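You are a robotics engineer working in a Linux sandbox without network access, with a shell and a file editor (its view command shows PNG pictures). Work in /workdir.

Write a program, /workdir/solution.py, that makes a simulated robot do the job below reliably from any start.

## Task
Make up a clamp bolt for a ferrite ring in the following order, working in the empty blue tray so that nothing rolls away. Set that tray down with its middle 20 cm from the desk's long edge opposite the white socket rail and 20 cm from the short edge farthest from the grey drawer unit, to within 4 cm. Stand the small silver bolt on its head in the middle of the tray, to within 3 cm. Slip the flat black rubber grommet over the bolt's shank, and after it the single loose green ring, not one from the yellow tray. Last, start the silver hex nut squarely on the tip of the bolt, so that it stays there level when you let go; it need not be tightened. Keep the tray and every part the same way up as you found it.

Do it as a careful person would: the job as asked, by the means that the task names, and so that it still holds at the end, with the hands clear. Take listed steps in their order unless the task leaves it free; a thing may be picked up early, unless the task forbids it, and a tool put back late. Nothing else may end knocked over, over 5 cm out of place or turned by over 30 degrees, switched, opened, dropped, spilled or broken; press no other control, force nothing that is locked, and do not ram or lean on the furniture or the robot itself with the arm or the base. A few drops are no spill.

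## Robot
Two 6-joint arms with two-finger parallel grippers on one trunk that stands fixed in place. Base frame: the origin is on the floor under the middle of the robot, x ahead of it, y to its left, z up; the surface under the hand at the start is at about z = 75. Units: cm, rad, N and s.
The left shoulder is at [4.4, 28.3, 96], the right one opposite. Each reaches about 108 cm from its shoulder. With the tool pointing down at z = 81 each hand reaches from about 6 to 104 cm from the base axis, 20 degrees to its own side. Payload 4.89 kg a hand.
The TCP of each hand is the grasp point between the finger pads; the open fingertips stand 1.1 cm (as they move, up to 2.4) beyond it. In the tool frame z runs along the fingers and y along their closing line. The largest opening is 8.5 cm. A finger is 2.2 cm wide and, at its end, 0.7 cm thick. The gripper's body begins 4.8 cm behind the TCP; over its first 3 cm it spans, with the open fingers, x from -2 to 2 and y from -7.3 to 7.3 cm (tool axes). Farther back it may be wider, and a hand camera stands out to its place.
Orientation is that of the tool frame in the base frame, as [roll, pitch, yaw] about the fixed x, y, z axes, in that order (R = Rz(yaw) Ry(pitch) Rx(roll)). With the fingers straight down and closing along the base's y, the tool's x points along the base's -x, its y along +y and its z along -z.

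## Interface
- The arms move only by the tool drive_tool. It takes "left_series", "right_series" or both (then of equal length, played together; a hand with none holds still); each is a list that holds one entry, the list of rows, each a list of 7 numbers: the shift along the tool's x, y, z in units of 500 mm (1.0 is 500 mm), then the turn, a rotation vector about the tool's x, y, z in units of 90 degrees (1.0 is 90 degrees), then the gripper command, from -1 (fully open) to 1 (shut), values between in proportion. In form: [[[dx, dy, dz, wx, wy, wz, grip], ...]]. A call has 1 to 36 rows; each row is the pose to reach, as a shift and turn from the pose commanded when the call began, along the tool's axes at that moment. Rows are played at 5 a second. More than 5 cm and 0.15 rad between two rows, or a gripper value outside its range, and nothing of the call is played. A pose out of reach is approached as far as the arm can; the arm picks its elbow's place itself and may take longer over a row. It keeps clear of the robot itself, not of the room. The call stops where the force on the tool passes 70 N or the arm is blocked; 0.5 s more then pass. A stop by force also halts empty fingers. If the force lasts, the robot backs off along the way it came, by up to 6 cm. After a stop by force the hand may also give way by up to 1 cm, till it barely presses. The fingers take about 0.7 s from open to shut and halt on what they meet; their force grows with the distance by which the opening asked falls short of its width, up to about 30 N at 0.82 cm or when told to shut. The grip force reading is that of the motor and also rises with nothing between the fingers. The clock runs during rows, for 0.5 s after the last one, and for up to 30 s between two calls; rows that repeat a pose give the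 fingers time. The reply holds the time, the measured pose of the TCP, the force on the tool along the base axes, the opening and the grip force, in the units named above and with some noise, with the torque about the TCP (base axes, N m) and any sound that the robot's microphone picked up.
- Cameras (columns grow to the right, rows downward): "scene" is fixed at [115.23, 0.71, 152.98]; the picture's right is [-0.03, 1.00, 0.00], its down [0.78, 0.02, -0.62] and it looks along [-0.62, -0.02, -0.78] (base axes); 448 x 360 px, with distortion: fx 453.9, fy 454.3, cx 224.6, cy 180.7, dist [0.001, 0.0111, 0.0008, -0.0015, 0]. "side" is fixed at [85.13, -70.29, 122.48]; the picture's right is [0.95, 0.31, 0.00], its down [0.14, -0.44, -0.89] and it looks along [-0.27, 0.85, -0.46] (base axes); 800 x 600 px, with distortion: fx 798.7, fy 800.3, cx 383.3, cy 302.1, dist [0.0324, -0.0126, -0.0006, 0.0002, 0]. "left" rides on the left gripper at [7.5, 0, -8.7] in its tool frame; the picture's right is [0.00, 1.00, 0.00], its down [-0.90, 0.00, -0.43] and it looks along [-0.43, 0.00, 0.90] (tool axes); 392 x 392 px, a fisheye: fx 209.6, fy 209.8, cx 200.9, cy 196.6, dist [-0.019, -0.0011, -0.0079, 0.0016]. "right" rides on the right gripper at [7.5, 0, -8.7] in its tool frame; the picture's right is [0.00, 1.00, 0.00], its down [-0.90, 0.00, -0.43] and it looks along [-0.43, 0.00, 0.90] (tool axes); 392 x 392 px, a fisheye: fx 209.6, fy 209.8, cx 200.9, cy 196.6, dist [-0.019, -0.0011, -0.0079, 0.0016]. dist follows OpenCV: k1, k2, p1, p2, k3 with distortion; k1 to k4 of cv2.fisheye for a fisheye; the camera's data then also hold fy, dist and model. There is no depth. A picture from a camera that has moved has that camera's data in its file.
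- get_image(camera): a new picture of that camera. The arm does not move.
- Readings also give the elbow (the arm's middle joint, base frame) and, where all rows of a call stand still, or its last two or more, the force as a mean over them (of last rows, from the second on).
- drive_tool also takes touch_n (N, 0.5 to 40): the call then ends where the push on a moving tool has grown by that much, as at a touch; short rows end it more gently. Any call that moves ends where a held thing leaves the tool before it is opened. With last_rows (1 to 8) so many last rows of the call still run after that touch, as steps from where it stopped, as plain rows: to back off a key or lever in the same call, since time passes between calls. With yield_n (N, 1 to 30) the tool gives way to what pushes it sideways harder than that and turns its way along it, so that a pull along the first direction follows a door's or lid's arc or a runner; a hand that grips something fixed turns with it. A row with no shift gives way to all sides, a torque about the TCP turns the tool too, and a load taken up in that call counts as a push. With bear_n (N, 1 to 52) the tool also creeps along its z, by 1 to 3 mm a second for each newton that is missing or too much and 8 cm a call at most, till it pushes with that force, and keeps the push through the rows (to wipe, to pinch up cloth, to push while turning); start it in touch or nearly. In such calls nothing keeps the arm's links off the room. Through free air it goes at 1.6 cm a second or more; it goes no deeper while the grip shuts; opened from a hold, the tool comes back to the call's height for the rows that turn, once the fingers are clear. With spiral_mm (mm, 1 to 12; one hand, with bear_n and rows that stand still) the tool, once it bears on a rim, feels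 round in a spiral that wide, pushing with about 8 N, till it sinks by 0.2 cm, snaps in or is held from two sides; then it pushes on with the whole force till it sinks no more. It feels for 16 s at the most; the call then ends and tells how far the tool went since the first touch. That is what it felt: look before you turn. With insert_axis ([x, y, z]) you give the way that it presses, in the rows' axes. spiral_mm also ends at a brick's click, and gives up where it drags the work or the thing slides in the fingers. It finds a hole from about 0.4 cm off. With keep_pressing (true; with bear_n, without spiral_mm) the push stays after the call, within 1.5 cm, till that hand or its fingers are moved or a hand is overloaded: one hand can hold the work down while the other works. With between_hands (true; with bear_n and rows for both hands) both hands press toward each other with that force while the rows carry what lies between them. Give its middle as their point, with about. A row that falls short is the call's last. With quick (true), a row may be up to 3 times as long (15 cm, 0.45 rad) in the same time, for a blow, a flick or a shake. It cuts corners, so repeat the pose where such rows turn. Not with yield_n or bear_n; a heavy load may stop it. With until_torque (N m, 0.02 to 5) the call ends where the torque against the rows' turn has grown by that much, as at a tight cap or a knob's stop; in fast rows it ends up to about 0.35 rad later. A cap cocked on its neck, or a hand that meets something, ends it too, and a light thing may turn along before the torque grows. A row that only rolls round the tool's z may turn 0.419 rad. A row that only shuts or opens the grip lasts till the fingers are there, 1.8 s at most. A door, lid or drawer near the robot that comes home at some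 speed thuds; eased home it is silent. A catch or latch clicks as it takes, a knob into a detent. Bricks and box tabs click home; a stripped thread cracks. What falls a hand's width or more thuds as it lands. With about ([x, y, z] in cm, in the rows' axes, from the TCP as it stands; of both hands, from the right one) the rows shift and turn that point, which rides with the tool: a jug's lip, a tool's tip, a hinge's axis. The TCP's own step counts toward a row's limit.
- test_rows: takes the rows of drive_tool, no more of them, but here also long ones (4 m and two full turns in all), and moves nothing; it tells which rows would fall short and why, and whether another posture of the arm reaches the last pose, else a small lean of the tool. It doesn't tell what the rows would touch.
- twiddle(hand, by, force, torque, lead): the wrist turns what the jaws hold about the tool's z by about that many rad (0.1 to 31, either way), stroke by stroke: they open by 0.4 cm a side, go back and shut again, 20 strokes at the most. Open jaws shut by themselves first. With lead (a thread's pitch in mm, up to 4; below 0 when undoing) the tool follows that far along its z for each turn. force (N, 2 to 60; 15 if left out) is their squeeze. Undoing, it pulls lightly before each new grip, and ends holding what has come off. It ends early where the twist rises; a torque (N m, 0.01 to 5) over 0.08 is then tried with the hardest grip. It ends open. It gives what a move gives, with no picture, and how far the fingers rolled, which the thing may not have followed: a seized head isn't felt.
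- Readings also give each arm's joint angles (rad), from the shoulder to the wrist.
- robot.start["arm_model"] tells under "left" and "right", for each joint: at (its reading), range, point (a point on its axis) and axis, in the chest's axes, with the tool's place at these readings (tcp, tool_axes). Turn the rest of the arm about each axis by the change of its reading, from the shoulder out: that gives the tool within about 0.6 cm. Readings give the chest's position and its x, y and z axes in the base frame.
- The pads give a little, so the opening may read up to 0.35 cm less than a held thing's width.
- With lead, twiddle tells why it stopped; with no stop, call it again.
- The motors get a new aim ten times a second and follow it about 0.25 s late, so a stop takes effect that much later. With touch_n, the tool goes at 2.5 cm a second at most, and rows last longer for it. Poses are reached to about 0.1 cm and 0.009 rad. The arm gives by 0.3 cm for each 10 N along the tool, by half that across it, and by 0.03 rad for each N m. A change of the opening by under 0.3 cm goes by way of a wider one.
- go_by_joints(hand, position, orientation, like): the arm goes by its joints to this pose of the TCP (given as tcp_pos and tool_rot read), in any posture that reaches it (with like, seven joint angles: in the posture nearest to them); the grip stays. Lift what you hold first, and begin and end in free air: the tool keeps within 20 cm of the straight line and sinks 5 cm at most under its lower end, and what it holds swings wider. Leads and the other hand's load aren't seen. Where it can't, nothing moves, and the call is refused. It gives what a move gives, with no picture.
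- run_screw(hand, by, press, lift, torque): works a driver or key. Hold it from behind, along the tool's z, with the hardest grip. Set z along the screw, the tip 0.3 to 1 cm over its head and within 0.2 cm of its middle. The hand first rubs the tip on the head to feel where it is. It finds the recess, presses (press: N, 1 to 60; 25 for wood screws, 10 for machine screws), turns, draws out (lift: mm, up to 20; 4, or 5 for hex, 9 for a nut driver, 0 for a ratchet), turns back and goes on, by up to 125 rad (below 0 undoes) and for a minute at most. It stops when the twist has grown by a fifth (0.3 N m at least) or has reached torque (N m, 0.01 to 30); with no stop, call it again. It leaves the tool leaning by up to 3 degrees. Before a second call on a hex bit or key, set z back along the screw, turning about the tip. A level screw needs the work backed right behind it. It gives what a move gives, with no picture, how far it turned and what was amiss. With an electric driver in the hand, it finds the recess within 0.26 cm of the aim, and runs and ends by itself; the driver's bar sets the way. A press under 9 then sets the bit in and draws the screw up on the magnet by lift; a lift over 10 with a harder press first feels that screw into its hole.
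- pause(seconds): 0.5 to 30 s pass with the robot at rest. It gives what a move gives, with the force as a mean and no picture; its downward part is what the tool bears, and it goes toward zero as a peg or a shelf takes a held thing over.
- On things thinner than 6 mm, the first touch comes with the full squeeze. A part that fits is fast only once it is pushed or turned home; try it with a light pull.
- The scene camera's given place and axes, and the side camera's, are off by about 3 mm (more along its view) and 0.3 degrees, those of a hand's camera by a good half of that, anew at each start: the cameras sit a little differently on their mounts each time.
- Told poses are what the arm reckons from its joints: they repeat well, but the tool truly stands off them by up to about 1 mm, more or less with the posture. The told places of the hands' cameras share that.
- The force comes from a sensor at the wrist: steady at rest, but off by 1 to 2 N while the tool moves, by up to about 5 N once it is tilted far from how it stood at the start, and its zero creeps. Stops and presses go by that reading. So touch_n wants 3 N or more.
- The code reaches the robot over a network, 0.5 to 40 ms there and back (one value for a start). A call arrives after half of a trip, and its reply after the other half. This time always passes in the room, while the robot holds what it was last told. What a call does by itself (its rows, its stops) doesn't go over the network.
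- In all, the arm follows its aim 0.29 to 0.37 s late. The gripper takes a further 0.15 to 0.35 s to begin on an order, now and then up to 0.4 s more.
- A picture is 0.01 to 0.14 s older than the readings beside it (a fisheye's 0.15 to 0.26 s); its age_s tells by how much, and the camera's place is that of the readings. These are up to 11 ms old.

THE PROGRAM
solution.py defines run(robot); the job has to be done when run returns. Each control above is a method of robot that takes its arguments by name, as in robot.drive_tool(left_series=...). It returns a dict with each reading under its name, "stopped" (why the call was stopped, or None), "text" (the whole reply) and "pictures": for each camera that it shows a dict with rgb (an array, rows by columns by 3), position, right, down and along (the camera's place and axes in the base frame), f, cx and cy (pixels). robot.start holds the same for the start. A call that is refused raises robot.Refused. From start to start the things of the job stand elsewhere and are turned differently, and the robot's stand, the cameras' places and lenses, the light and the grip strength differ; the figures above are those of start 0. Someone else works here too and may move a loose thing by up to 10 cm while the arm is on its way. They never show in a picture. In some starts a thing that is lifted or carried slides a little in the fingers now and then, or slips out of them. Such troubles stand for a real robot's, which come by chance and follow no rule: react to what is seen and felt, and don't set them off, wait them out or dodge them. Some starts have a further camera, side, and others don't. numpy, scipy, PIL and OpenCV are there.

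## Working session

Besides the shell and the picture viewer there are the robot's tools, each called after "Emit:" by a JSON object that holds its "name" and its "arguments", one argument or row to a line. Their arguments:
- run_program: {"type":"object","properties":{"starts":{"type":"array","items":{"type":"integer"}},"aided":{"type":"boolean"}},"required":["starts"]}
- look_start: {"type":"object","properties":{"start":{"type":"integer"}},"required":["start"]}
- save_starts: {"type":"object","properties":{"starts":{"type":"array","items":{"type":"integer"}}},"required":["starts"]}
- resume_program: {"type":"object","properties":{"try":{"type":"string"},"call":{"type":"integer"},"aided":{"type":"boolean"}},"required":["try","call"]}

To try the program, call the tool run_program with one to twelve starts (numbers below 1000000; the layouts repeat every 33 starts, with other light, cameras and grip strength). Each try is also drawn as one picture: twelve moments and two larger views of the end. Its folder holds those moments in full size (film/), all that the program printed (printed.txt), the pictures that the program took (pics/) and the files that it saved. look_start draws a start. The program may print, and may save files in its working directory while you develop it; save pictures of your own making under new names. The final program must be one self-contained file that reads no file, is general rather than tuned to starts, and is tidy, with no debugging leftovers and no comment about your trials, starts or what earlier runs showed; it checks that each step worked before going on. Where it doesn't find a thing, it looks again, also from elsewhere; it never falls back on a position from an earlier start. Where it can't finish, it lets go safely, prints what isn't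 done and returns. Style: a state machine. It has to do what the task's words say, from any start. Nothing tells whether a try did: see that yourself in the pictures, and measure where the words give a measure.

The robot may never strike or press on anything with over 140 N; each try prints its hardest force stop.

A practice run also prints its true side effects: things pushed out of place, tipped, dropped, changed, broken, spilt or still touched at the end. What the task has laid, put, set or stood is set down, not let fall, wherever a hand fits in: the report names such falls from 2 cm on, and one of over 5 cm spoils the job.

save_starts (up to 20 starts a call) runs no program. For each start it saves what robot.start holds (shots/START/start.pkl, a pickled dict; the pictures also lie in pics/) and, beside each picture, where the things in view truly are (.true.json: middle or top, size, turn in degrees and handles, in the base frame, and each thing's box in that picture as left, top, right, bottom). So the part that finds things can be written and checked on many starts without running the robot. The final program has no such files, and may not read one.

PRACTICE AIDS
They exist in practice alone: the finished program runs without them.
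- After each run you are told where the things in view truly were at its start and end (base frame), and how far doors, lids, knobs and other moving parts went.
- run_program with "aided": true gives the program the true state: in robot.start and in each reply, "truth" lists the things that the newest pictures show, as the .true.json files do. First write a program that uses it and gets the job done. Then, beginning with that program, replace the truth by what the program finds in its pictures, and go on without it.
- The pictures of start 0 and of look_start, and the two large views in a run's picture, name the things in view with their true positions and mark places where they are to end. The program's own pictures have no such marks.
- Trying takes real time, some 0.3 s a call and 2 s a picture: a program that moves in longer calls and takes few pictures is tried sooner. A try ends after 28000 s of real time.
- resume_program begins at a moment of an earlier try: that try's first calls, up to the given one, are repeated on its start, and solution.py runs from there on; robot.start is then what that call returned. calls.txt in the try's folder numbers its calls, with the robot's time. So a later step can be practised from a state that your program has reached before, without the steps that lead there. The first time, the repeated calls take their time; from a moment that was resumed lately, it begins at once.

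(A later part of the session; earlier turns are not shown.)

```bash
cd /workdir; cat src/g_job.py
```

```text
HEADINGS = np.radians(np.arange(0, 360, 10))
TILTS = np.array([0.0, -0.1, 0.1, -0.2, 0.2, -0.3, 0.3, -0.4, 0.4, -0.5, 0.5, -0.6, -0.7, -0.8, -0.9])


@dataclass(frozen=True)
class Grip:
    """A way to take hold of a thing."""

    arm: Arm
    heading: float
    width: float
    tilt: float = 0.0
    along: float = 0.0  # how far the fingers stand off the thing's middle, along the heading
    turns: tuple = (0.0,)  # the hand grips once at each of these turns from the heading

    @property
    def opening(self):
        return max(self.width, 1.0) + 1.2

    def pose(self, xy, z, opening, turn=0.0):
        return Pose.gripping(xy + self.along * unit(self.heading), z, self.heading + turn, self.tilt, opening)

    def poses(self, part):
        poses = [self.pose(part.xy, part.z, self.opening, turn) for turn in self.turns]
        return [*poses, poses[0].shifted(z=6)]

    def room(self, xy, obstacles):
        """The gap between the fingers and the nearest obstacle."""
        lean, gap = TRAY_HEIGHT * np.tan(self.tilt), np.inf
        for turn in np.unique(np.linspace(min(self.turns), max(self.turns), 7)):
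            along, across = (turned(obstacles - xy, -self.heading - turn) - [self.along, 0]).T
            past = np.maximum(along - max(-lean, 0), -along - max(lean, 0)) - FINGER_HALF
            aside = np.maximum(np.abs(across) - self.opening / 2 - FINGER_THICK, self.width / 2 - np.abs(across))
            gap = np.hypot(np.maximum(past, 0), np.maximum(aside, 0)).min(initial=gap)
        return gap

    def hindrance(self, xy, obstacles):
        """How much obstacles are in the way of the fingers and of the camera."""
        along, across = turned(obstacles - xy, -self.heading).T
        hidden = np.any((along > -2.2) & (along < 0) & (np.abs(across) < 0.8))
        room = self.room(xy, obstacles)
        return 2 * max(1.2 - room, 0) ** 2 + 3 * (room < 0.12) + hidden


def ways_to_grip(part):
    """The headings at which a part can be gripped, each with the width that the pads meet."""
    width = GRIPS[part.kind][0]
    if part.kind == "fallen bolt":
        return [(part.yaw + k * np.pi / 2, 2.05 if k % 2 else width) for k in range(4)]
    if part.fallen:
        return [(part.yaw + np.pi / 2, width)]
    if part.kind == "nut":  # flats first; a nut that is gripped askew turns itself square
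        return [(part.yaw + (k + 0.5) * np.pi / 3, width) for k in range(6)]
    return [(heading, width) for heading in HEADINGS]


def tray_walls(tray):
    steps = np.linspace(-1, 1, 41)
    return tray.place((TRAY_HALF - TRAY_SKIN / 2) * [p for s in steps for p in ((s, -1), (s, 1), (-1, s), (1, s))])


def without_tray(view, tray):
    return view.without(np.vstack([at(tray_walls(tray), DESK_Z + rise) for rise in (0, TRAY_HEIGHT)]))


@dataclass(frozen=True)
class Hold:
    """Something in the fingers."""

    kind: str
    offset: np.ndarray  # the middle of its foot, in the tool frame
    turn: float = 0.0  # its yaw from the hand's heading

    @property
    def name(self):
        return self.kind.split()[-1]


class State(Enum):
    FIND_DESK = auto()
    SURVEY = auto()
    SET_TRAY = auto()
    STAND_BOLT = auto()
    ADD_GROMMET = auto()
    ADD_RING = auto()
    START_NUT = auto()
    TAKE_OFF_NUT = auto()
    INSPECT = auto()
    LET_GO = auto()
    DONE = auto()
    GIVE_UP = auto()


MIDDLE = [(0.0, 0.0)]
ASIDE = [(way * x, 0.0) for way in (-1, 1) for x in (3.7, 3.9, 4.1, 4.3)]  # places in the tray beside the stack
BUILD = [State.STAND_BOLT, State.ADD_GROMMET, State.ADD_RING, State.START_NUT, State.DONE]


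class Job:
    """The state machine. Each state's method returns the next state; a Setback leads to LET_GO."""

    TRIES = 10

    def __init__(self, robot):
        self.arms = [Arm(robot, "right"), Arm(robot, "left")]
        self.arm = None  # the one at work
        self.tries = Counter()
        self.corner = None
        self.tray = None  # while it stands at its goal
        self.tray_leads = []
        self.spots = []
        self.whereabouts = {}  # where each kind of part was last seen or left
        self.dead_ends = {kind: [] for kind in SEATS}  # where each was looked for in vain
        self.stack = []
        self.fitter = None  # the arm that builds the stack
        self.axis = None  # the bolt's place
        self.hold = None
        self.misses = []  # poses in which something didn't work
        self.mishaps = []  # places where something may have been dropped or knocked over

    def run(self):
        handlers = {
            State.FIND_DESK: self.find_desk,
            State.SURVEY: self.survey,
            State.SET_TRAY: self.set_tray,
            State.STAND_BOLT: self.stand_bolt,
            State.ADD_GROMMET: lambda: self.mount("grommet"),
            State.ADD_RING: lambda: self.mount("ring"),
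            State.START_NUT: lambda: self.mount("nut"),
            State.TAKE_OFF_NUT: self.take_off_nut,
            State.INSPECT: self.inspect,
            State.LET_GO: self.let_go,
        }
        state = State.FIND_DESK
        while state in handlers:
            self.tries[state] += 1
            if self.tries[state] > self.TRIES * (5 if state in (State.INSPECT, State.LET_GO) else 1):
                print(f"Giving up at {state.name}.")
                state = State.GIVE_UP
                break
            try:
                state = handlers[state]()
            except Setback as setback:
                print(f"{state.name}: {setback}")
                state = State.LET_GO
        self.finish(state)

    # Places

    def on_desk(self, xy):
        local = self.corner.local(xy)
        return np.all((local > 0) & (local < DESK_SIZE), -1)

    def in_tray(self, xy, inset=0.3):
        return np.all(np.abs(self.tray.local(xy)) < TRAY_HALF - inset, -1)

    def level(self, xy):
        return TRAY_FLOOR if self.tray and self.in_tray(xy, 0.0) else DESK_Z

    def may_have_fallen(self, kind, xy):
        return any(apart(xy, place) < 15 for place in self.mishaps) or kind == "bolt" and self.in_tray(xy)

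    def within_reach(self, xy):
        return min(apart(xy, arm.base[:2]) for arm in self.arms) < 108

    def fixtures(self):
        """The outlines of the tray and of the stack."""
        return np.vstack([tray_walls(self.tray), *(part.corners[:, :2] for part in self.stack)])

    def use(self, arm):
        if arm is not self.arm:
            for other in [self.arm] if self.arm else self.arms:
                if other is not arm:
                    other.park()
            self.arm = arm

    def easiest(self, options, needed=True):
        """Of options (cost, arm, poses, result), the result of the cheapest whose poses are all within reach.
        What hasn't worked from one side is rather tried from another."""
        best, choice = np.inf if needed else LAST_RESORT - 10, None
        for cost, arm, poses, result in options:
            cost += 0.1 * (arm is not self.arm)
            if cost < best:
                heading, xy = poses[0].heading, poses[0].pos[:2]
                cost += max(arm.strain(p) for p in poses) + 0.02 * abs(wrap(heading - arm.pose.heading))
                missed = [miss.heading for miss in self.misses if apart(xy, miss.pos[:2]) < 5]
                cost += 0.25 * sum(abs(wrap(heading - h)) < 0.6 for h in missed)
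                if cost < best:
                    best, choice = cost, result
        if needed and choice is None:
            raise Setback("no hand can get at it")
        return choice

    # Looking

    def look_at(self, xy, distance, slants, headings=HEADINGS):
        """A picture in which this place is at one of these slants from the way that the fingers point."""
        def options():
            for tilt, slant, heading, arm in product(TILTS, slants, headings, self.arms):
                ray = np.array([-np.sin(slant), 0, np.cos(slant)])
                pose = Pose.putting(arm.camera + distance * ray, at(xy, DESK_Z), heading, tilt)
                ray = pose.axes @ ray  # the hand draws back along it if it would be too low
                pose = replace(pose, pos=pose.pos + ray / ray[2] * max(CLEAR_Z - pose.pos[2], 0))
                yield abs(tilt) + 0.7 * max(tilt, 0) + 0.3 * (slant < 0), arm, [pose], (arm, pose)

        arm, pose = self.easiest(options())
        self.use(arm)
        arm.travel(pose)
        return arm.look()

    def look_closely(self, xy):
        """A picture that shows a place a little from the side, and not from behind the tray's wall or the stack."""
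        near = [point - xy for point in self.fixtures() if apart(point, xy) < 2.5]
        if near:
            return self.look_at(xy, 17, [0.35], np.arctan2(*np.mean(near, 0)[::-1]) + np.linspace(-0.5, 0.5, 5))
        return self.look_at(xy, 17, [0.35, -0.27])

    def uncluttered(self, view, z, loose=None):
        """A view of loose parts on this level, with the tray or the stack painted over."""
        if z == DESK_Z:
            return without_tray(view, self.tray)
        return view.without(np.vstack([part.corners for part in self.stack]), loose) if self.stack else view

    def spots_in(self, view):
        """The spots in a view, and the obstacles on the desk."""
        if not self.tray:
            return find_spots(view, self.on_desk)
        outside, obstacles = find_spots(self.uncluttered(view, DESK_Z), self.on_desk)
        inside, _ = find_spots(self.uncluttered(view, TRAY_FLOOR), self.in_tray)
        spots = [s for s in outside if not self.in_tray(s.xy)] + [replace(s, colour=None) for s in inside]
        return spots, obstacles[~self.in_tray(obstacles, -2.5)]  # the tray's shadow is no obstacle

    def scan(self, shift=0.0):
        """Look over all of the desk that is within reach."""
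        self.spots, self.tray_leads = [], []
        for row, across in enumerate(np.arange(12.0, DESK_SIZE[0], 20) + shift):
            for along in (np.arange(12.0, DESK_SIZE[1], 21) + shift)[::-1 if row % 2 else 1]:
                xy = self.corner.place([across, along])
                if self.within_reach(xy):
                    view = self.look_at(xy, 28, [0.15])
                    self.spots += self.spots_in(view)[0]
                    self.tray_leads += [(area, frame.xy) for area, frame, _ in blue_patches(view)
                                        if 20 < area < 200 and self.on_desk(frame.xy)]

    def leads(self, kind, least):
        """Places to look for a part: where it was last, and then the clearest spots of its colour."""
        tried = [self.whereabouts[kind]] if kind in self.whereabouts else []
        yield from tried
        for _ in range(7):
            spots = [s for s in self.spots if s.colour in (COLOURS[kind], None) and self.within_reach(s.xy)
                     and all(apart(s.xy, xy) > 1.2 for xy in tried)]
            scores = [(s.weight / 100 + sum(sorted(t.weight for t in spots if apart(s.xy, t.xy) < 1.3)[-2:]) / 2)
                      * 0.7 ** sum(apart(s.xy, xy) < 1.5 for xy in self.dead_ends[kind]) for s in spots]
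            if max(scores, default=0.0) < least:
                return
            tried.append(spots[np.argmax(scores)].xy)
            yield tried[-1]

    def locate(self, kind):
        """The loose part of this kind, upright or fallen, and the obstacles around it, from a close look."""
        for least, shift in ((0.55, 0.0), (0.3, 9.0), (0.05, None)):
            for xy in self.leads(kind, least):
                view = self.look_closely(xy)
                spots, obstacles = self.spots_in(view)
                self.spots = [s for s in self.spots if apart(s.xy, xy) > 2.5]
                self.spots += [replace(s, weight=1.5 * s.weight) for s in spots if apart(s.xy, xy) < 13]
                seed = min((s.xy for s in spots if apart(s.xy, xy) < 2.0), key=lambda p: apart(p, xy), default=xy)
                z = self.level(seed)
                likely = ["spacer", *list(SEATS)[len(self.stack):]] if z == DESK_Z else [kind]
                if self.may_have_fallen(kind, seed):
                    likely.append(f"fallen {kind}")
                part = identify(self.uncluttered(view, z, Part(kind, seed, z)), seed, z, likely)
                if part and part.name == kind and all(apart(part.xy, fitted.xy) > 0.7 for fitted in self.stack):
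                    self.whereabouts[kind] = part.xy
                    distances = np.linalg.norm(obstacles - part.xy, axis=1)
                    size = np.linalg.norm(part.corners[:, :2] - part.xy, axis=1).max()
                    obstacles = obstacles[(distances > size + 1.2) & (distances < 9) & (z == DESK_Z)]
                    return part, np.vstack([obstacles, self.fixtures()])
                self.misses.append(self.arm.pose)
                self.dead_ends[kind].append(xy)
            if shift is not None:
                self.scan(shift)
        raise Setback(f"the {kind} is nowhere to be seen")

    def locate_tray(self):
        for shift in (9.0, None):
            for _, xy in sorted(self.tray_leads, key=lambda lead: -lead[0])[:3]:
                for _ in range(2):
                    view = self.look_at(xy, 25, [0.1])
                    tray, patches = find_tray(view), blue_patches(view)
                    if tray:
                        self.tray_leads = [(np.inf, tray.xy)]
                        return tray, view
                    self.misses.append(self.arm.pose)
                    xy = patches[0][1].xy if patches else xy
            if shift is not None:
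                self.scan(shift)
        raise Setback("the tray is nowhere to be seen")

    def measure(self, part):
        """Where a loose part, or the bolt of the stack, stands now, by a new picture from where the hand is."""
        view = self.arm.look()
        if self.stack and part is self.stack[0]:
            parts = self.stack
        else:
            view, parts = self.uncluttered(view, part.z, part), [part]
        found = refine(view, search(view, parts, 0.7))[0]
        turned_away = part.fallen and abs(wrap(found.yaw - part.yaw, np.pi)) > 0.5
        if turned_away or found.match < (0.4 if colour_suits(view, found) else 0.7):
            raise Setback(f"the {part.kind} is no longer where it was")
        return found

    def opposite_views(self, xy, headings):
        """Two pictures of a place from opposite sides, so that the camera's error cancels."""
        place, arm = at(xy, DESK_Z + 5.2), self.fitter
        heading = self.easiest((0, arm, [Pose(place, h), Pose(place, h + np.pi)], h) for h in headings)
        self.use(arm)
        arm.travel(Pose(place, heading))
        first = arm.look()
        arm.move(Pose(place, heading + np.pi))
        return first, arm.look()

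    def find_stack(self, view):
        """The stack as it stands now. It is looked for where it was, and then at each spot in the tray."""
        arm, ahead = self.fitter, np.cos(2 * HEADINGS) > 0.7
        others = [s.xy for s in find_spots(view, self.in_tray)[0] if apart(s.xy, self.axis) > 1.0]
< truncated lines 327-333 >
...   return stack
        return []

    # Handling

    def any_grip(self, part, obstacles):
        """The easiest grip on a part, with upright fingers if they reach that far."""
        stances = [(tilt, 0.0) for tilt in TILTS] + [(0.0, way * d) for way in (-1, 1) for d in (0.35, 0.6, 0.85)]
        ways, fixtures = ways_to_grip(part), self.fixtures()
        if not part.fallen and self.in_tray(part.xy, -2.0) and not self.in_tray(part.xy, 2.0):
            ways += [(self.tray.yaw + k * np.pi / 2, GRIPS[part.kind][0]) for k in range(4)]  # along a wall
        grips = (Grip(arm, heading, width, tilt, along)
                 for (tilt, along), (heading, width), arm in product(stances, ways, self.arms))
        return self.easiest(
            (0.7 * (g.tilt != 0) + abs(g.tilt) + max(g.tilt, 0) + 1.5 * g.along**2 + 0.3 * g.width
             + g.hindrance(part.xy, obstacles), g.arm, g.poses(part), g)
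            for g in grips if g.room(part.xy, fixtures) > 0.1)

    def centring_grip(self, part, obstacles):
        """Upright grips of the fitter from different sides, which leave a part right between the fingers.
        None where they are out of reach or have no room."""
        grips = (Grip(self.fitter, heading, width, turns=tuple(way * np.radians(GRIP_TURNS[part.kind])))
                 for (heading, width), way in product(ways_to_grip(part), (1, -1)))
        return self.easiest(((g.hindrance(part.xy, obstacles), g.arm, g.poses(part), g) for g in grips
                             if g.room(part.xy, obstacles) > 0.2 and g.arm.can_roll(g.poses(part))), needed=False)

    def raising_grip(self, bolt):
        """The slanting grip on the shank of a bolt that lies in the tray, or None if there is no room for it."""
        grips = (Grip(arm, bolt.yaw, GRIPS["bolt"][0], TILT_LIMITS[0], 0.3) for arm in self.arms)
        return self.easiest(((0, g.arm, g.poses(bolt), g) for g in grips
                             if bolt.z == TRAY_FLOOR and g.room(bolt.xy, self.fixtures()) > 0.8), needed=False)

    def pick(self, part, grip, height=None):
        """Grip a part where it stands, with the fingertips this high above its foot. Returns its place."""
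        arm, height = grip.arm, height or GRIPS[part.kind][1]
        self.use(arm)
        arm.travel(grip.pose(part.xy, part.z + HOVER, grip.opening), grip.opening + 2.5)
        xy = self.measure(part).xy
        pose = grip.pose(xy, part.z, grip.opening)
        arm.asked = grip.opening
        arm.move(pose.shifted(z=2.6))
        ground = arm.lower(pose.pos[2])
        if ground is None or ground > 0.3:
            raise Setback(f"the fingers did not get down beside the {part.kind}")
        for turn in grip.turns:
            if arm.load:
                arm.release(grip.opening - grip.width)
            pose = grip.pose(xy, part.z + ground + height, grip.width, turn)
            arm.move(pose.shifted(z=0.3))
            arm.move(pose)
            if not arm.close(grip.width):
                self.whereabouts.pop(part.name, None)
                raise Setback(f"the fingers closed on {arm.opening:.2f} cm, not on the {part.kind}")
            offset = arm.in_hand(at(xy, part.z + ground)) * [1, 0, 1]
            xy = (arm.tcp + arm.axes @ offset)[:2]
        self.spots = [s for s in self.spots if apart(s.xy, part.xy) > 2.0]
        self.hold = Hold(part.kind, offset, part.yaw - arm.pose.heading)
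        return xy

    def carry(self, xy, heading, tilt):
        """Lift the load just clear of the tray's rim and take it slowly to above a place.
        It enters the tray squarely and far from the corners, where it could not be got at if it fell."""
        arm, hold = self.arm, self.hold
        self.whereabouts[hold.name] = xy
        pose = Pose.putting(hold.offset, at(xy, DESK_Z + GRIPS[hold.kind][2]), heading, tilt)
        arm.move(arm.pose.shifted(z=max(pose.pos[2] - arm.pose.pos[2], 0.3)), 0.8)
        if self.tray and not self.in_tray(arm.tcp[:2], 0.0):
            start, end = self.tray.local(arm.tcp[:2]), self.tray.local(xy)
            beyond = np.abs(start) - TRAY_HALF
            gate = np.where(beyond == beyond.max(), np.sign(start) * (TRAY_HALF + 2.5), end)
            outside = pose.shifted(self.tray.place(gate) - xy)
            if arm.strain(outside) < LAST_RESORT:
                arm.move(outside, 1.2)
        arm.move(pose, 1.2)

    def lower_load(self, z):
        """Lower the load onto a level. Returns how far above that it came to bear."""
        arm = self.arm
        touch = arm.lower(z - (arm.axes @ self.hold.offset)[2])
        if touch is None:
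            raise Setback(f"nothing bears the {self.hold.kind}")
        return touch

    def leave(self):
        self.arm.release()
        self.hold = None
        self.arm.move(self.arm.pose.shifted(z=HOVER), 1.0)

    def put_in_tray(self, places, headings=HEADINGS, tilt=None):
        """Set the load down on the tray's floor, at whichever place leaves most room."""
        arm, hold, obstacles = self.arm, self.hold, self.fixtures()
        tilt = arm.pose.tilt if tilt is None else tilt

        def options():
            for xy, heading in product(self.tray.place(places), headings):
                pose = Pose.putting(hold.offset, at(xy, TRAY_FLOOR), heading, tilt)
                room = Grip(arm, heading, arm.opening, tilt, -hold.offset[0] * np.cos(tilt)).room(xy, obstacles)
                cost = 2 * max(1.2 - room, 0) ** 2 - np.linalg.norm(obstacles - xy, axis=1).min()
                yield cost + 0.1 * apart(xy, arm.tcp[:2]), arm, [pose, pose.shifted(z=HOVER)], (xy, heading)

        xy, heading = self.easiest(options())
        self.carry(xy, heading, tilt)
        self.lower_load(TRAY_FLOOR)
        self.leave()
        if hold.kind == "bolt":
            self.stack, self.axis = [Part("bolt", xy, TRAY_FLOOR)], xy

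    def lay_flat(self, part, obstacles):
        """Lay down a part that has tipped off the tray's rim onto its edge, and so has its top away from that wall.
        It is let go leaning over to the side that the hand heads for."""
        wall = min(tray_walls(self.tray), key=lambda point: apart(point, part.xy))
        if turned(wall - part.xy, -part.yaw)[1] < 0:
            part = replace(part, yaw=part.yaw + np.pi)
        self.pick(part, self.any_grip(part, obstacles))
        self.put_in_tray(ASIDE, tilt=TILT_LIMITS[0])

    def centre_bolt(self):
        """Let the fingers centre the bolt, which tells its place more exactly than the camera can."""
        bolt = self.stack[0]
        grip = self.centring_grip(bolt, tray_walls(self.tray))
        if not grip:
            raise Setback("there is no room around the bolt")
        self.axis = self.pick(bolt, grip, 0.2 + SEATS[list(SEATS)[len(self.stack)]])
        self.stack = [replace(part, xy=self.axis) for part in self.stack]
        self.leave()

    # States

    def find_desk(self):
        for xy in ((50, -8), (45, 5), (45, -22), (62, -5), (35, -8)):
            self.corner = find_corner(self.look_at(xy, 29, [0.15], [0.0]))
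            if self.corner:
                return State.SURVEY
        raise Setback("the desk's corner is nowhere to be seen")

    def survey(self):
        self.scan()
        return State.SET_TRAY

    def set_tray(self):
        goal, (width, height, _) = self.corner.place(TRAY_GOAL), GRIPS["tray"]
        goal_view = self.look_at(goal, 24, [0.1])
        tray, view = self.locate_tray()
        obstacles = np.vstack([find_spots(without_tray(v, tray), self.on_desk)[1] for v in (goal_view, view)])
        obstacles = obstacles[np.any(np.abs(tray.local(obstacles)) > TRAY_HALF + 1.5, -1)]

        def grips():
            for tilt, side, along, flip, arm in product(TILTS, range(4), (0, -3, 3), (0, np.pi), self.arms):
                outward, wall = unit(side * np.pi / 2), side * np.pi / 2 + np.pi / 2
                xy = tray.place(outward * (TRAY_HALF - TRAY_SKIN / 2) + along * unit(wall))
                grip = Grip(arm, tray.yaw + wall + flip, width, tilt)
                pose = grip.pose(xy, DESK_Z + height, width)
                cost = abs(tilt) + 0.15 * apart(xy, tray.xy) + 2 * max(1.2 - grip.room(xy, obstacles), 0) ** 2
                yield cost, arm, [pose, pose.shifted(z=6)], (arm, pose)

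        arm, pose = self.easiest(grips())
        offset = (at(tray.xy, DESK_Z) - pose.pos) @ pose.axes

        def places():
            near = obstacles[np.linalg.norm(obstacles - goal, axis=1) < 15]
            for shift, turn in product([(0, 0)] + [r * unit(a) for r in (1.1, 2.2) for a in HEADINGS[::3]], HEADINGS):
                place = Frame(goal + shift, tray.yaw + turn)
                room = np.linalg.norm(np.maximum(np.abs(place.local(near)) - TRAY_HALF, 0), axis=1).min(initial=9)
                there = Pose.putting(offset, at(place.xy, DESK_Z), pose.heading + turn, pose.tilt)
                if room > 0.3:
                    cost = 0.2 * np.hypot(*shift) + 0.2 * max(3.5 - room, 0) ** 2
                    yield cost, arm, [there, there.shifted(z=6)], (place.xy, there.heading)

        xy, heading = self.easiest(places())
        self.use(arm)
        arm.travel(pose.shifted(z=2.5), 2.2)
        if not tray_is_there(arm.look(), tray):
            raise Setback("the tray is no longer where it was")
        if arm.lower(pose.pos[2], 0.0) is not None:
            raise Setback("the fingers did not get down astride the tray's wall")
        if not arm.close(width):
            raise Setback("the fingers missed the tray's wall")
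        self.hold = Hold("tray", offset)
        self.tray_leads = [(np.inf, xy), (200, (tray.xy + xy) / 2), (199, tray.xy)]
        self.carry(xy, heading, pose.tilt)
        self.lower_load(DESK_Z)
        self.leave()
        return State.INSPECT

    def stand_bolt(self):
        """Stand the bolt in the middle of the tray. A fallen one is laid there first, and then raised."""
        bolt, obstacles = self.locate("bolt")
        raising = bolt.fallen and self.raising_grip(bolt)
        xy = self.pick(bolt, raising or self.any_grip(bolt, obstacles))
        if not bolt.fallen:
            self.put_in_tray(MIDDLE)
        elif raising:
            self.hold = Hold("bolt", self.arm.in_hand(at(xy - unit(bolt.yaw), bolt.z + 0.5)))
            self.put_in_tray(MIDDLE, tilt=TILT_LIMITS[1])
        else:
            laid = replace(bolt, xy=self.tray.xy, z=TRAY_FLOOR)
            self.put_in_tray(MIDDLE, [h for h in HEADINGS if all(
                self.raising_grip(replace(laid, yaw=h + self.hold.turn + error)) for error in (-0.2, 0.2))])
        return State.INSPECT

    def mount(self, kind):
        """Put a part onto the bolt. One that can't be centred where it lies is brought to a clear place first."""
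        part, obstacles = self.locate(kind)
        if part.fallen:
            self.lay_flat(part, obstacles)
            return State.INSPECT
        grip = self.centring_grip(part, obstacles)
        if not grip or apart(part.xy, self.axis) < 3.4:
            self.pick(part, self.any_grip(part, obstacles))
            self.put_in_tray(ASIDE)
            return State.INSPECT
        if kind != "nut":
            self.centre_bolt()
        self.pick(part, grip)
        arm, offset, over_tip = self.arm, self.hold.offset, at(self.axis, TRAY_FLOOR + SEATS["nut"] + 0.35)
        pose = self.easiest((0, arm, [p], p) for p in (Pose.putting(offset, over_tip, heading) for heading in HEADINGS))
        self.carry(self.axis, pose.heading, 0.0)
        arm.settle(pose, offset)
        if not -0.25 < self.lower_load(TRAY_FLOOR + SEATS[kind]) < 0.8 * SHAPES[kind][0].top:
            raise Setback(f"the {kind} did not come down onto its seat")
        self.leave()
        return State.INSPECT

    def take_off_nut(self):
        """Lift off a nut that doesn't sit squarely, for another try."""
        nut, arm = self.stack.pop(), self.fitter
        grips = (Grip(arm, heading, width) for heading, width in ways_to_grip(nut))
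        grip = self.easiest((abs(turned(nut.xy - self.axis, -g.heading)[1]), arm, g.poses(nut), g) for g in grips)
        pose = grip.pose(nut.xy, nut.z + 0.08, grip.width)
        arm.travel(pose.shifted(z=1.0), grip.opening)
        if arm.lower(pose.pos[2], 0.0) is not None or not arm.close(grip.width):
            self.stack.append(nut)
            raise Setback("the fingers missed the nut")
        self.hold = Hold("nut", arm.in_hand(at(nut.xy, nut.z)) * [1, 0, 1])
        self.put_in_tray(ASIDE)
        return State.INSPECT

    def inspect(self):
        """See how far the job has come."""
        self.tray = None
        tray, view = self.locate_tray()
        if apart(self.corner.local(tray.xy), TRAY_GOAL) > 2.7:
            return State.SET_TRAY
        self.tray = tray
        self.fitter = self.fitter or min(self.arms, key=lambda arm: apart(arm.base[:2], tray.xy))
        if not self.stack:
            return State.STAND_BOLT
        before, self.stack = self.stack, self.find_stack(view)
        count = len(self.stack)
        if count == 4:  # the nut hides the bolt, which is where it was last seen unless the ring has moved too
            nut, shift = self.stack[3], self.stack[2].xy - before[:3][-1].xy
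            self.axis = before[0].xy + shift * (np.linalg.norm(shift) > 0.25)
            self.stack[0] = replace(before[0], xy=self.axis)
            return State.DONE if nut.match > 0.5 and apart(nut.xy, self.axis) < 0.2 else State.TAKE_OFF_NUT
        if count:  # the camera overrules the fingers only where the two clearly differ
            shift = self.stack[0].xy - self.axis
            self.axis = self.axis + shift * np.interp(np.linalg.norm(shift), [0.12, 0.2], [0.2, 1.0])
        if count == 1 and apart(self.axis, tray.xy) > 1.2:
            self.stack = []
            self.whereabouts["bolt"] = self.axis
        return BUILD[len(self.stack)]

    def let_go(self):
        """Set down whatever is held, clear of the stack, and take the hand away."""
        arm, hold = self.arm, self.hold
        self.misses.append(arm.pose)
        if arm.tcp[2] < CLEAR_Z - 1:
            self.mishaps.append(arm.tcp[:2])
        if hold and not arm.load:
            self.whereabouts[hold.name] = arm.tcp[:2]
        elif hold and self.stack and hold.kind in list(SEATS)[1:]:
            self.put_in_tray(ASIDE)
            return State.INSPECT
        elif hold:
            arm.lower(DESK_Z + 2.0)
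        self.leave()
        return State.INSPECT if self.corner else State.FIND_DESK

    def finish(self, state):
        try:
            if self.arm.load:
                self.arm.lower(DESK_Z + 2.0)
                self.leave()
            self.arm.park()
        except Setback as setback:
            print(f"The hand could not be taken away: {setback}")
        if state is not State.DONE:
            print("Not done:", ", ".join(["tray", *SEATS][min(len(self.stack), 3) + 1 if self.tray else 0:]))


def run(robot):
    Job(robot).run()
```

```bash
cd /workdir; cat src/a_head.py src/b_view.py src/c_spots.py; sed -n 322,336p src/g_job.py
```

```text
"""Make up a clamp bolt in the blue tray: tray, bolt, grommet, ferrite ring, nut.

Things are found with the hand cameras by fitting their known shapes to the pictures.
Lengths are in cm and angles in rad, in the robot's base frame.
"""
from collections import Counter
from copy import copy
from dataclasses import dataclass, replace
from enum import Enum, auto
from itertools import product

import cv2
import numpy as np
from numpy.lib.stride_tricks import sliding_window_view
from scipy.optimize import least_squares
from scipy.spatial.transform import Rotation

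DESK_Z = 75.0
DESK_SIZE = np.array([80.0, 160.0])
TRAY_GOAL = np.array([20.0, 20.0])  # from the desk's corner away from the rail and the drawers
TRAY_HALF = np.array([7.5, 5.5])
TRAY_HEIGHT = 2.2
TRAY_SKIN = 0.2
TRAY_FLOOR = DESK_Z + TRAY_SKIN

FULL_OPENING = 8.5
FINGER_HALF = 1.1
FINGER_THICK = 1.3  # at the height of the tray's rim
HOVER = 3.4  # this far above the ground the fingers clear the tray's rim and the stack
CLEAR_Z = DESK_Z + 8.0  # with the TCP this high the open fingers clear the equipment within reach
LAST_RESORT = 100.0  # the cost of a pose that an arm barely reaches
TILT_LIMITS = -0.95, 0.5  # how far a hand can lean with its fingertips on the ground


@dataclass(frozen=True)
class Prism:
    """An upright piece of a part: round, six-sided, or a box that spans a stretch along the part's yaw."""

    sides: int
    radius: float  # half its width
    hole: float
    foot: float
    top: float
    span: tuple = (0.0, 0.0)

    def corners(self, yaw):
        around = 1.16 * self.radius * unit(yaw + np.arange(12) * np.pi / 6).T
        if self.sides == 4:
            around = turned(list(product(self.span, (-self.radius, self.radius))), yaw)
        return np.vstack([at(around, self.foot), at(around, self.top)])

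    def on_edge(self):
        """Its shape when it stands on its edge, as a pile of boxes."""
        r = self.radius * (1.08 if self.sides else 1.0)
        return tuple(Prism(4, self.top / 2, 0.0, self.radius * foot, self.radius * top, (-r * half, r * half))
                     for foot, top, half in ((0.1, 0.5, 0.65), (0.5, 1.5, 0.98), (1.5, 1.95, 0.65)))

    def outside(self, xy, yaw):
        """How far these points are outside its wall."""
        if self.sides == 0:
            return np.hypot(xy[..., 0], xy[..., 1]) - self.radius
        if self.sides == 4:
            along, across = (xy @ np.float32(unit(yaw + a)) for a in (0, np.pi / 2))
            return np.maximum(np.maximum(self.span[0] - along, along - self.span[1]), np.abs(across) - self.radius)
        return np.max([np.abs(xy @ np.float32(unit(yaw + (k + 0.5) * np.pi / 3))) for k in range(3)], 0) - self.radius


SHAPES = {
    "bolt": (Prism(6, 0.5, 0.0, 0.0, 0.4), Prism(0, 0.3, 0.0, 0.4, 2.0)),
    "grommet": (Prism(0, 0.8, 0.41, 0.0, 0.5),),
    "ring": (Prism(0, 1.13, 0.73, 0.0, 1.0),),
    "nut": (Prism(6, 0.5, 0.26, 0.0, 0.5),),
    "spacer": (Prism(6, 0.4, 0.18, 0.0, 1.0),),
    "fallen bolt": (Prism(4, 0.52, 0.0, 0.25, 0.75, (-1.0, -0.6)), Prism(4, 0.33, 0.0, 0.75, 0.98, (-0.95, -0.55)),
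                    Prism(4, 0.29, 0.0, 0.25, 0.5, (-0.6, 1.0)), Prism(4, 0.15, 0.0, 0.5, 0.66, (-0.6, 1.0))),
}
SHAPES.update({f"fallen {kind}": SHAPES[kind][0].on_edge() for kind in ("grommet", "ring", "nut")})
COLOURS = {"bolt": "silver", "grommet": "black", "ring": "green", "nut": "silver"}
LEAST_MATCH = {"bolt": 0.63, "grommet": 0.45, "ring": 0.45, "nut": 0.63, "spacer": 0.45,
               "fallen bolt": 0.7, "fallen grommet": 0.5, "fallen ring": 0.5, "fallen nut": 0.5}
# How each is handled: (width between the pads, height of the fingertips above its foot, height of carrying).
GRIPS = {
    "tray": (0.2, 0.8, 3.0),
    "bolt": (0.58, 0.6, 3.3),
    "grommet": (1.56, 0.12, 2.7),
    "ring": (2.35, 0.3, 3.0),
    "nut": (1.02, 0.12, 2.7),
    "fallen bolt": (1.08, 0.08, 2.9),
    "fallen grommet": (1.56, 0.12, 3.5),
    "fallen ring": (2.35, 0.3, 3.5),
    "fallen nut": (1.08, 0.08, 3.5),
}
# The turns of the hand, in degrees, at which a part is gripped one after the other to centre it.
GRIP_TURNS = {"bolt": (0, 90), "grommet": (0, 90, 0), "ring": (0,), "nut": (0, 60, 120)}
# The finished stack from the bottom up, with the height of each foot above the tray's floor.
SEATS = {"bolt": 0.0, "grommet": 0.4, "ring": 0.9, "nut": 2.0}
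LEAST_GAIN = 0.18  # a part is on the stack if it explains this share of what the stack without it leaves unexplained


class Setback(Exception):
    """A step did not work."""


def wrap(angle, period=2 * np.pi):
    return (angle + period / 2) % period - period / 2


def unit(angle):
    return np.array([np.cos(angle), np.sin(angle)])


def turned(xy, angle):
    c, s = unit(angle)
    return np.asarray(xy) @ np.array([[c, s], [-s, c]])


def at(xy, z):
    xy = np.asarray(xy, float)
    return np.concatenate([xy, np.full(xy.shape[:-1] + (1,), z)], -1)


def apart(a, b):
    return float(np.linalg.norm(np.subtract(a, b)))


def fingertip(opening):
    """How far the fingers reach beyond the TCP."""
    return np.interp(opening, [2.3, 3.5, 5.0, FULL_OPENING], [2.42, 2.32, 2.11, 1.1])


def light(rgb):
    return (np.float32(rgb) / 255) ** 1.4


class View:
    """One picture of a hand camera, with the pose and the opening of that hand."""

    def __init__(self, picture, tcp, axes, opening, bias=(0.0, 0.0, 0.0)):
        self.rgb = np.ascontiguousarray(picture["rgb"], np.uint8)
        self.eye = np.array(picture["position"], float) - axes @ bias
        u, _, vt = np.linalg.svd(np.array([picture[k] for k in ("right", "down", "along")], float))
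        self.frame = u @ vt
        self.focal = np.array([picture["f"], picture.get("fy", picture["f"])])
        self.centre = np.array([picture["cx"], picture["cy"]])
        self.lens = np.append(np.array(picture.get("dist", np.zeros(4)))[3::-1], 1.0)
        self.tcp, self.axes, self.opening = tcp, axes, opening
        self.painted = np.zeros(self.rgb.shape[:2], np.uint8)

    def cover(self, points):
        hull = cv2.convexHull(np.int32(self.project(points).round()))
        return cv2.fillConvexPoly(np.zeros_like(self.painted), hull, 1)

    def without(self, points, spared=None):
        """This view with the thing that spans these points painted over, except where a part is in front of it."""
        view = copy(self)
        view.painted = cv2.dilate(self.cover(points), np.ones((5, 5), np.uint8))
        if spared:
            view.painted &= 1 - self.cover(spared.corners)
        surroundings = cv2.medianBlur(cv2.inpaint(self.rgb, view.painted, 3, cv2.INPAINT_TELEA), 61)
        view.rgb = np.where(view.painted[..., None], surroundings, self.rgb)
        return view

    def hues(self):
        """This view without its light and shade."""
        view = copy(self)
        view.rgb = np.uint8(np.clip(self.rgb - self.rgb.mean(-1, keepdims=True) + 128, 0, 255))
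        return view

    def palette(self, point):
        """Weights for colours that discount the hues in which the ground around a point varies, as wood does."""
        crop = cv2.getRectSubPix(self.rgb, (71, 71), tuple(self.project(point).tolist()))
        usual = grain = (light(crop) - light(cv2.medianBlur(crop, 51))).reshape(-1, 3)
        for _ in range(4):
            spread, hues = np.linalg.eigh(np.cov(usual.T) + 2e-5 * np.eye(3))
            usual = grain[((grain @ hues) ** 2 / spread).sum(1) < 9]
        return np.float32(hues * np.sqrt((spread[0] + 2e-4) / (spread + 2e-4))).T

    def project(self, points):
        q = (points - self.eye) @ self.frame.T
        r = np.hypot(q[..., 0], q[..., 1]) + 1e-9
        angle = np.minimum(np.arctan2(r, q[..., 2]), 1.5)
        return q[..., :2] * (angle * np.polyval(self.lens, angle**2) / r)[..., None] * self.focal + self.centre

    def rays(self, pixels):
        m = (pixels - self.centre) / self.focal
        r = np.hypot(m[..., 0], m[..., 1]) + 1e-9
        angle = r
        for _ in range(5):
            angle = r / np.polyval(self.lens, angle**2)
        return np.concatenate([m * (np.sin(angle) / r)[..., None], np.cos(angle)[..., None]], -1) @ self.frame

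    def ground(self, pixels, z):
        """Where the rays of these pixels meet the level z."""
        rays = self.rays(pixels)
        return self.eye[:2] + rays[..., :2] / rays[..., 2:] * (z - self.eye[2])

    def shows(self, points):
        """Whether these points are in the picture and not behind the gripper."""
        uv = self.project(points)
        size = np.array(self.rgb.shape[1::-1])
        inside = np.all((uv > 1) & (uv < size - 2), -1)
        inside &= np.linalg.norm(uv - self.centre, axis=-1) < 0.54 * size[0]
        eye, d = (self.eye - self.tcp) @ self.axes, (points - self.eye) @ self.axes
        per_x = d[..., 1:] / np.maximum(-d[..., :1], 1e-6)
        front, back, body = (eye[1:] + per_x * (eye[0] - x) for x in (FINGER_HALF, -FINGER_HALF, 2.0))
        past_tips = (front[..., 1] > fingertip(self.opening) + 0.5) | (d[..., 0] >= 0)
        between = (np.abs(back[..., 0]) < self.opening / 2) & (body[..., 1] > -3.3)
        return inside & (past_tips | between)

    def from_above(self, low, high, z, cell):
        """The level z between two corners, as an image indexed by [x, y]: (colours, seen, places)."""
        xy = np.stack(np.meshgrid(*(np.arange(a, b, cell) for a, b in zip(low, high)), indexing="ij"), -1)
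        uv = self.project(at(xy, z)).astype(np.float32)
        return cv2.remap(self.rgb, uv, None, cv2.INTER_LINEAR), self.shows(at(xy, z)), xy


def blur(image, sigma):
    return cv2.GaussianBlur(np.asarray(image, np.float32), (0, 0), sigma)


@dataclass(frozen=True)
class Spot:
    """Something small that stands out in one picture."""

    xy: np.ndarray
    colour: str  # None if it can't be told
    weight: float  # 1 for a clear spot with nothing around it


def find_spots(view, region):
    """The spots that a picture shows in a region, and all places there that are not plain ground."""
    cell, span = 0.15, 1.1 * (view.eye[2] - DESK_Z) + 4
    rgb, seen, xy = view.from_above(view.eye[:2] - span, view.eye[:2] + span, DESK_Z + 0.4, cell)
    seen &= region(xy)
    desk = seen & (np.linalg.norm(xy - view.eye[:2], axis=-1) < span)
    if desk.sum() < 2000:
        return [], np.zeros((0, 2))
    nearby = (blur(rgb * seen[..., None], 8) + 1e-3 * np.median(rgb[desk], 0)) / (blur(seen, 8)[..., None] + 1e-3)
    rgb[~seen] = nearby[~seen]
    colour, ground = blur(rgb, 0.8) + 20, np.float32(cv2.medianBlur(rgb, 31)) + 20
    contrast = np.log(colour / ground)
    usual = contrast[desk]
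    for _ in range(3):
        whiten = np.linalg.inv(np.linalg.cholesky(np.cov(usual.T) + 2e-5 * np.eye(3))).T
        usual = usual[((usual @ whiten) ** 2).sum(-1) < 12]
    odd = np.float32(((contrast @ whiten) ** 2).sum(-1) * seen)
    energy = np.sqrt(blur(odd, 0.25 / cell))
    r = np.hypot(*np.mgrid[-22:23, -22:23]) * cell
    collar = np.float32((r > 2.0) & (r < 3.3))
    seen = cv2.erode(np.uint8(seen), np.ones((7, 7), np.uint8)) > 0
    busy, shown = (cv2.filter2D(np.float32(mask), -1, collar) for mask in (seen & (energy > 4), seen))
    crowding = busy / (shown + 1)
    spots = []
    for i, j in np.argwhere((energy == cv2.dilate(energy, np.uint8(r < 2.0))) & (energy > 3.5) & desk & seen):
        near = np.linalg.norm(xy - xy[i, j], axis=-1) < 2.0
        share = np.maximum(odd[near] - 0.3 * energy[i, j] ** 2, 0)
        share /= share.sum()
        red, green, blue = tint = share @ colour[near]
        if green > 1.06 * max(red, blue):
            name = "green"
        elif tint.mean() < 0.62 * ground[i, j].mean():
            name = "black"
        else:
            name = "silver" if max(red / blue, blue / red) < 1.1 * ground[i, j, 0] / ground[i, j, 2] else "other"
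        middle = np.round(share @ np.argwhere(near)).astype(int)
        weight = min((energy[i, j] - 3) / 7, 1) * np.exp(-crowding[tuple(middle)] / 0.3)
        spots.append(Spot(share @ xy[near], name, float(weight)))
    return spots, xy[desk & seen & (energy > 6)]



    def find_stack(self, view):
        """The stack as it stands now. It is looked for where it was, and then at each spot in the tray."""
        arm, ahead = self.fitter, np.cos(2 * HEADINGS) > 0.7
        others = [s.xy for s in find_spots(view, self.in_tray)[0] if apart(s.xy, self.axis) > 1.0]
        places = [self.axis, *sorted(others, key=lambda xy: apart(xy, self.axis))[:3]]
        for headings, xy in product((HEADINGS[ahead], HEADINGS[ahead] + np.pi / 2), places):
            stack, parallax = read_stack(self.opposite_views(xy, headings), xy, 0.8 if arm.bias.any() else 1.3)
            if 0 < len(stack) < 3:
                arm.bias = arm.bias + (0.5 if arm.bias.any() else 1.0) * at(parallax / 2, 0) @ arm.axes
            if stack:
                return stack
        return []

    # Handling
```

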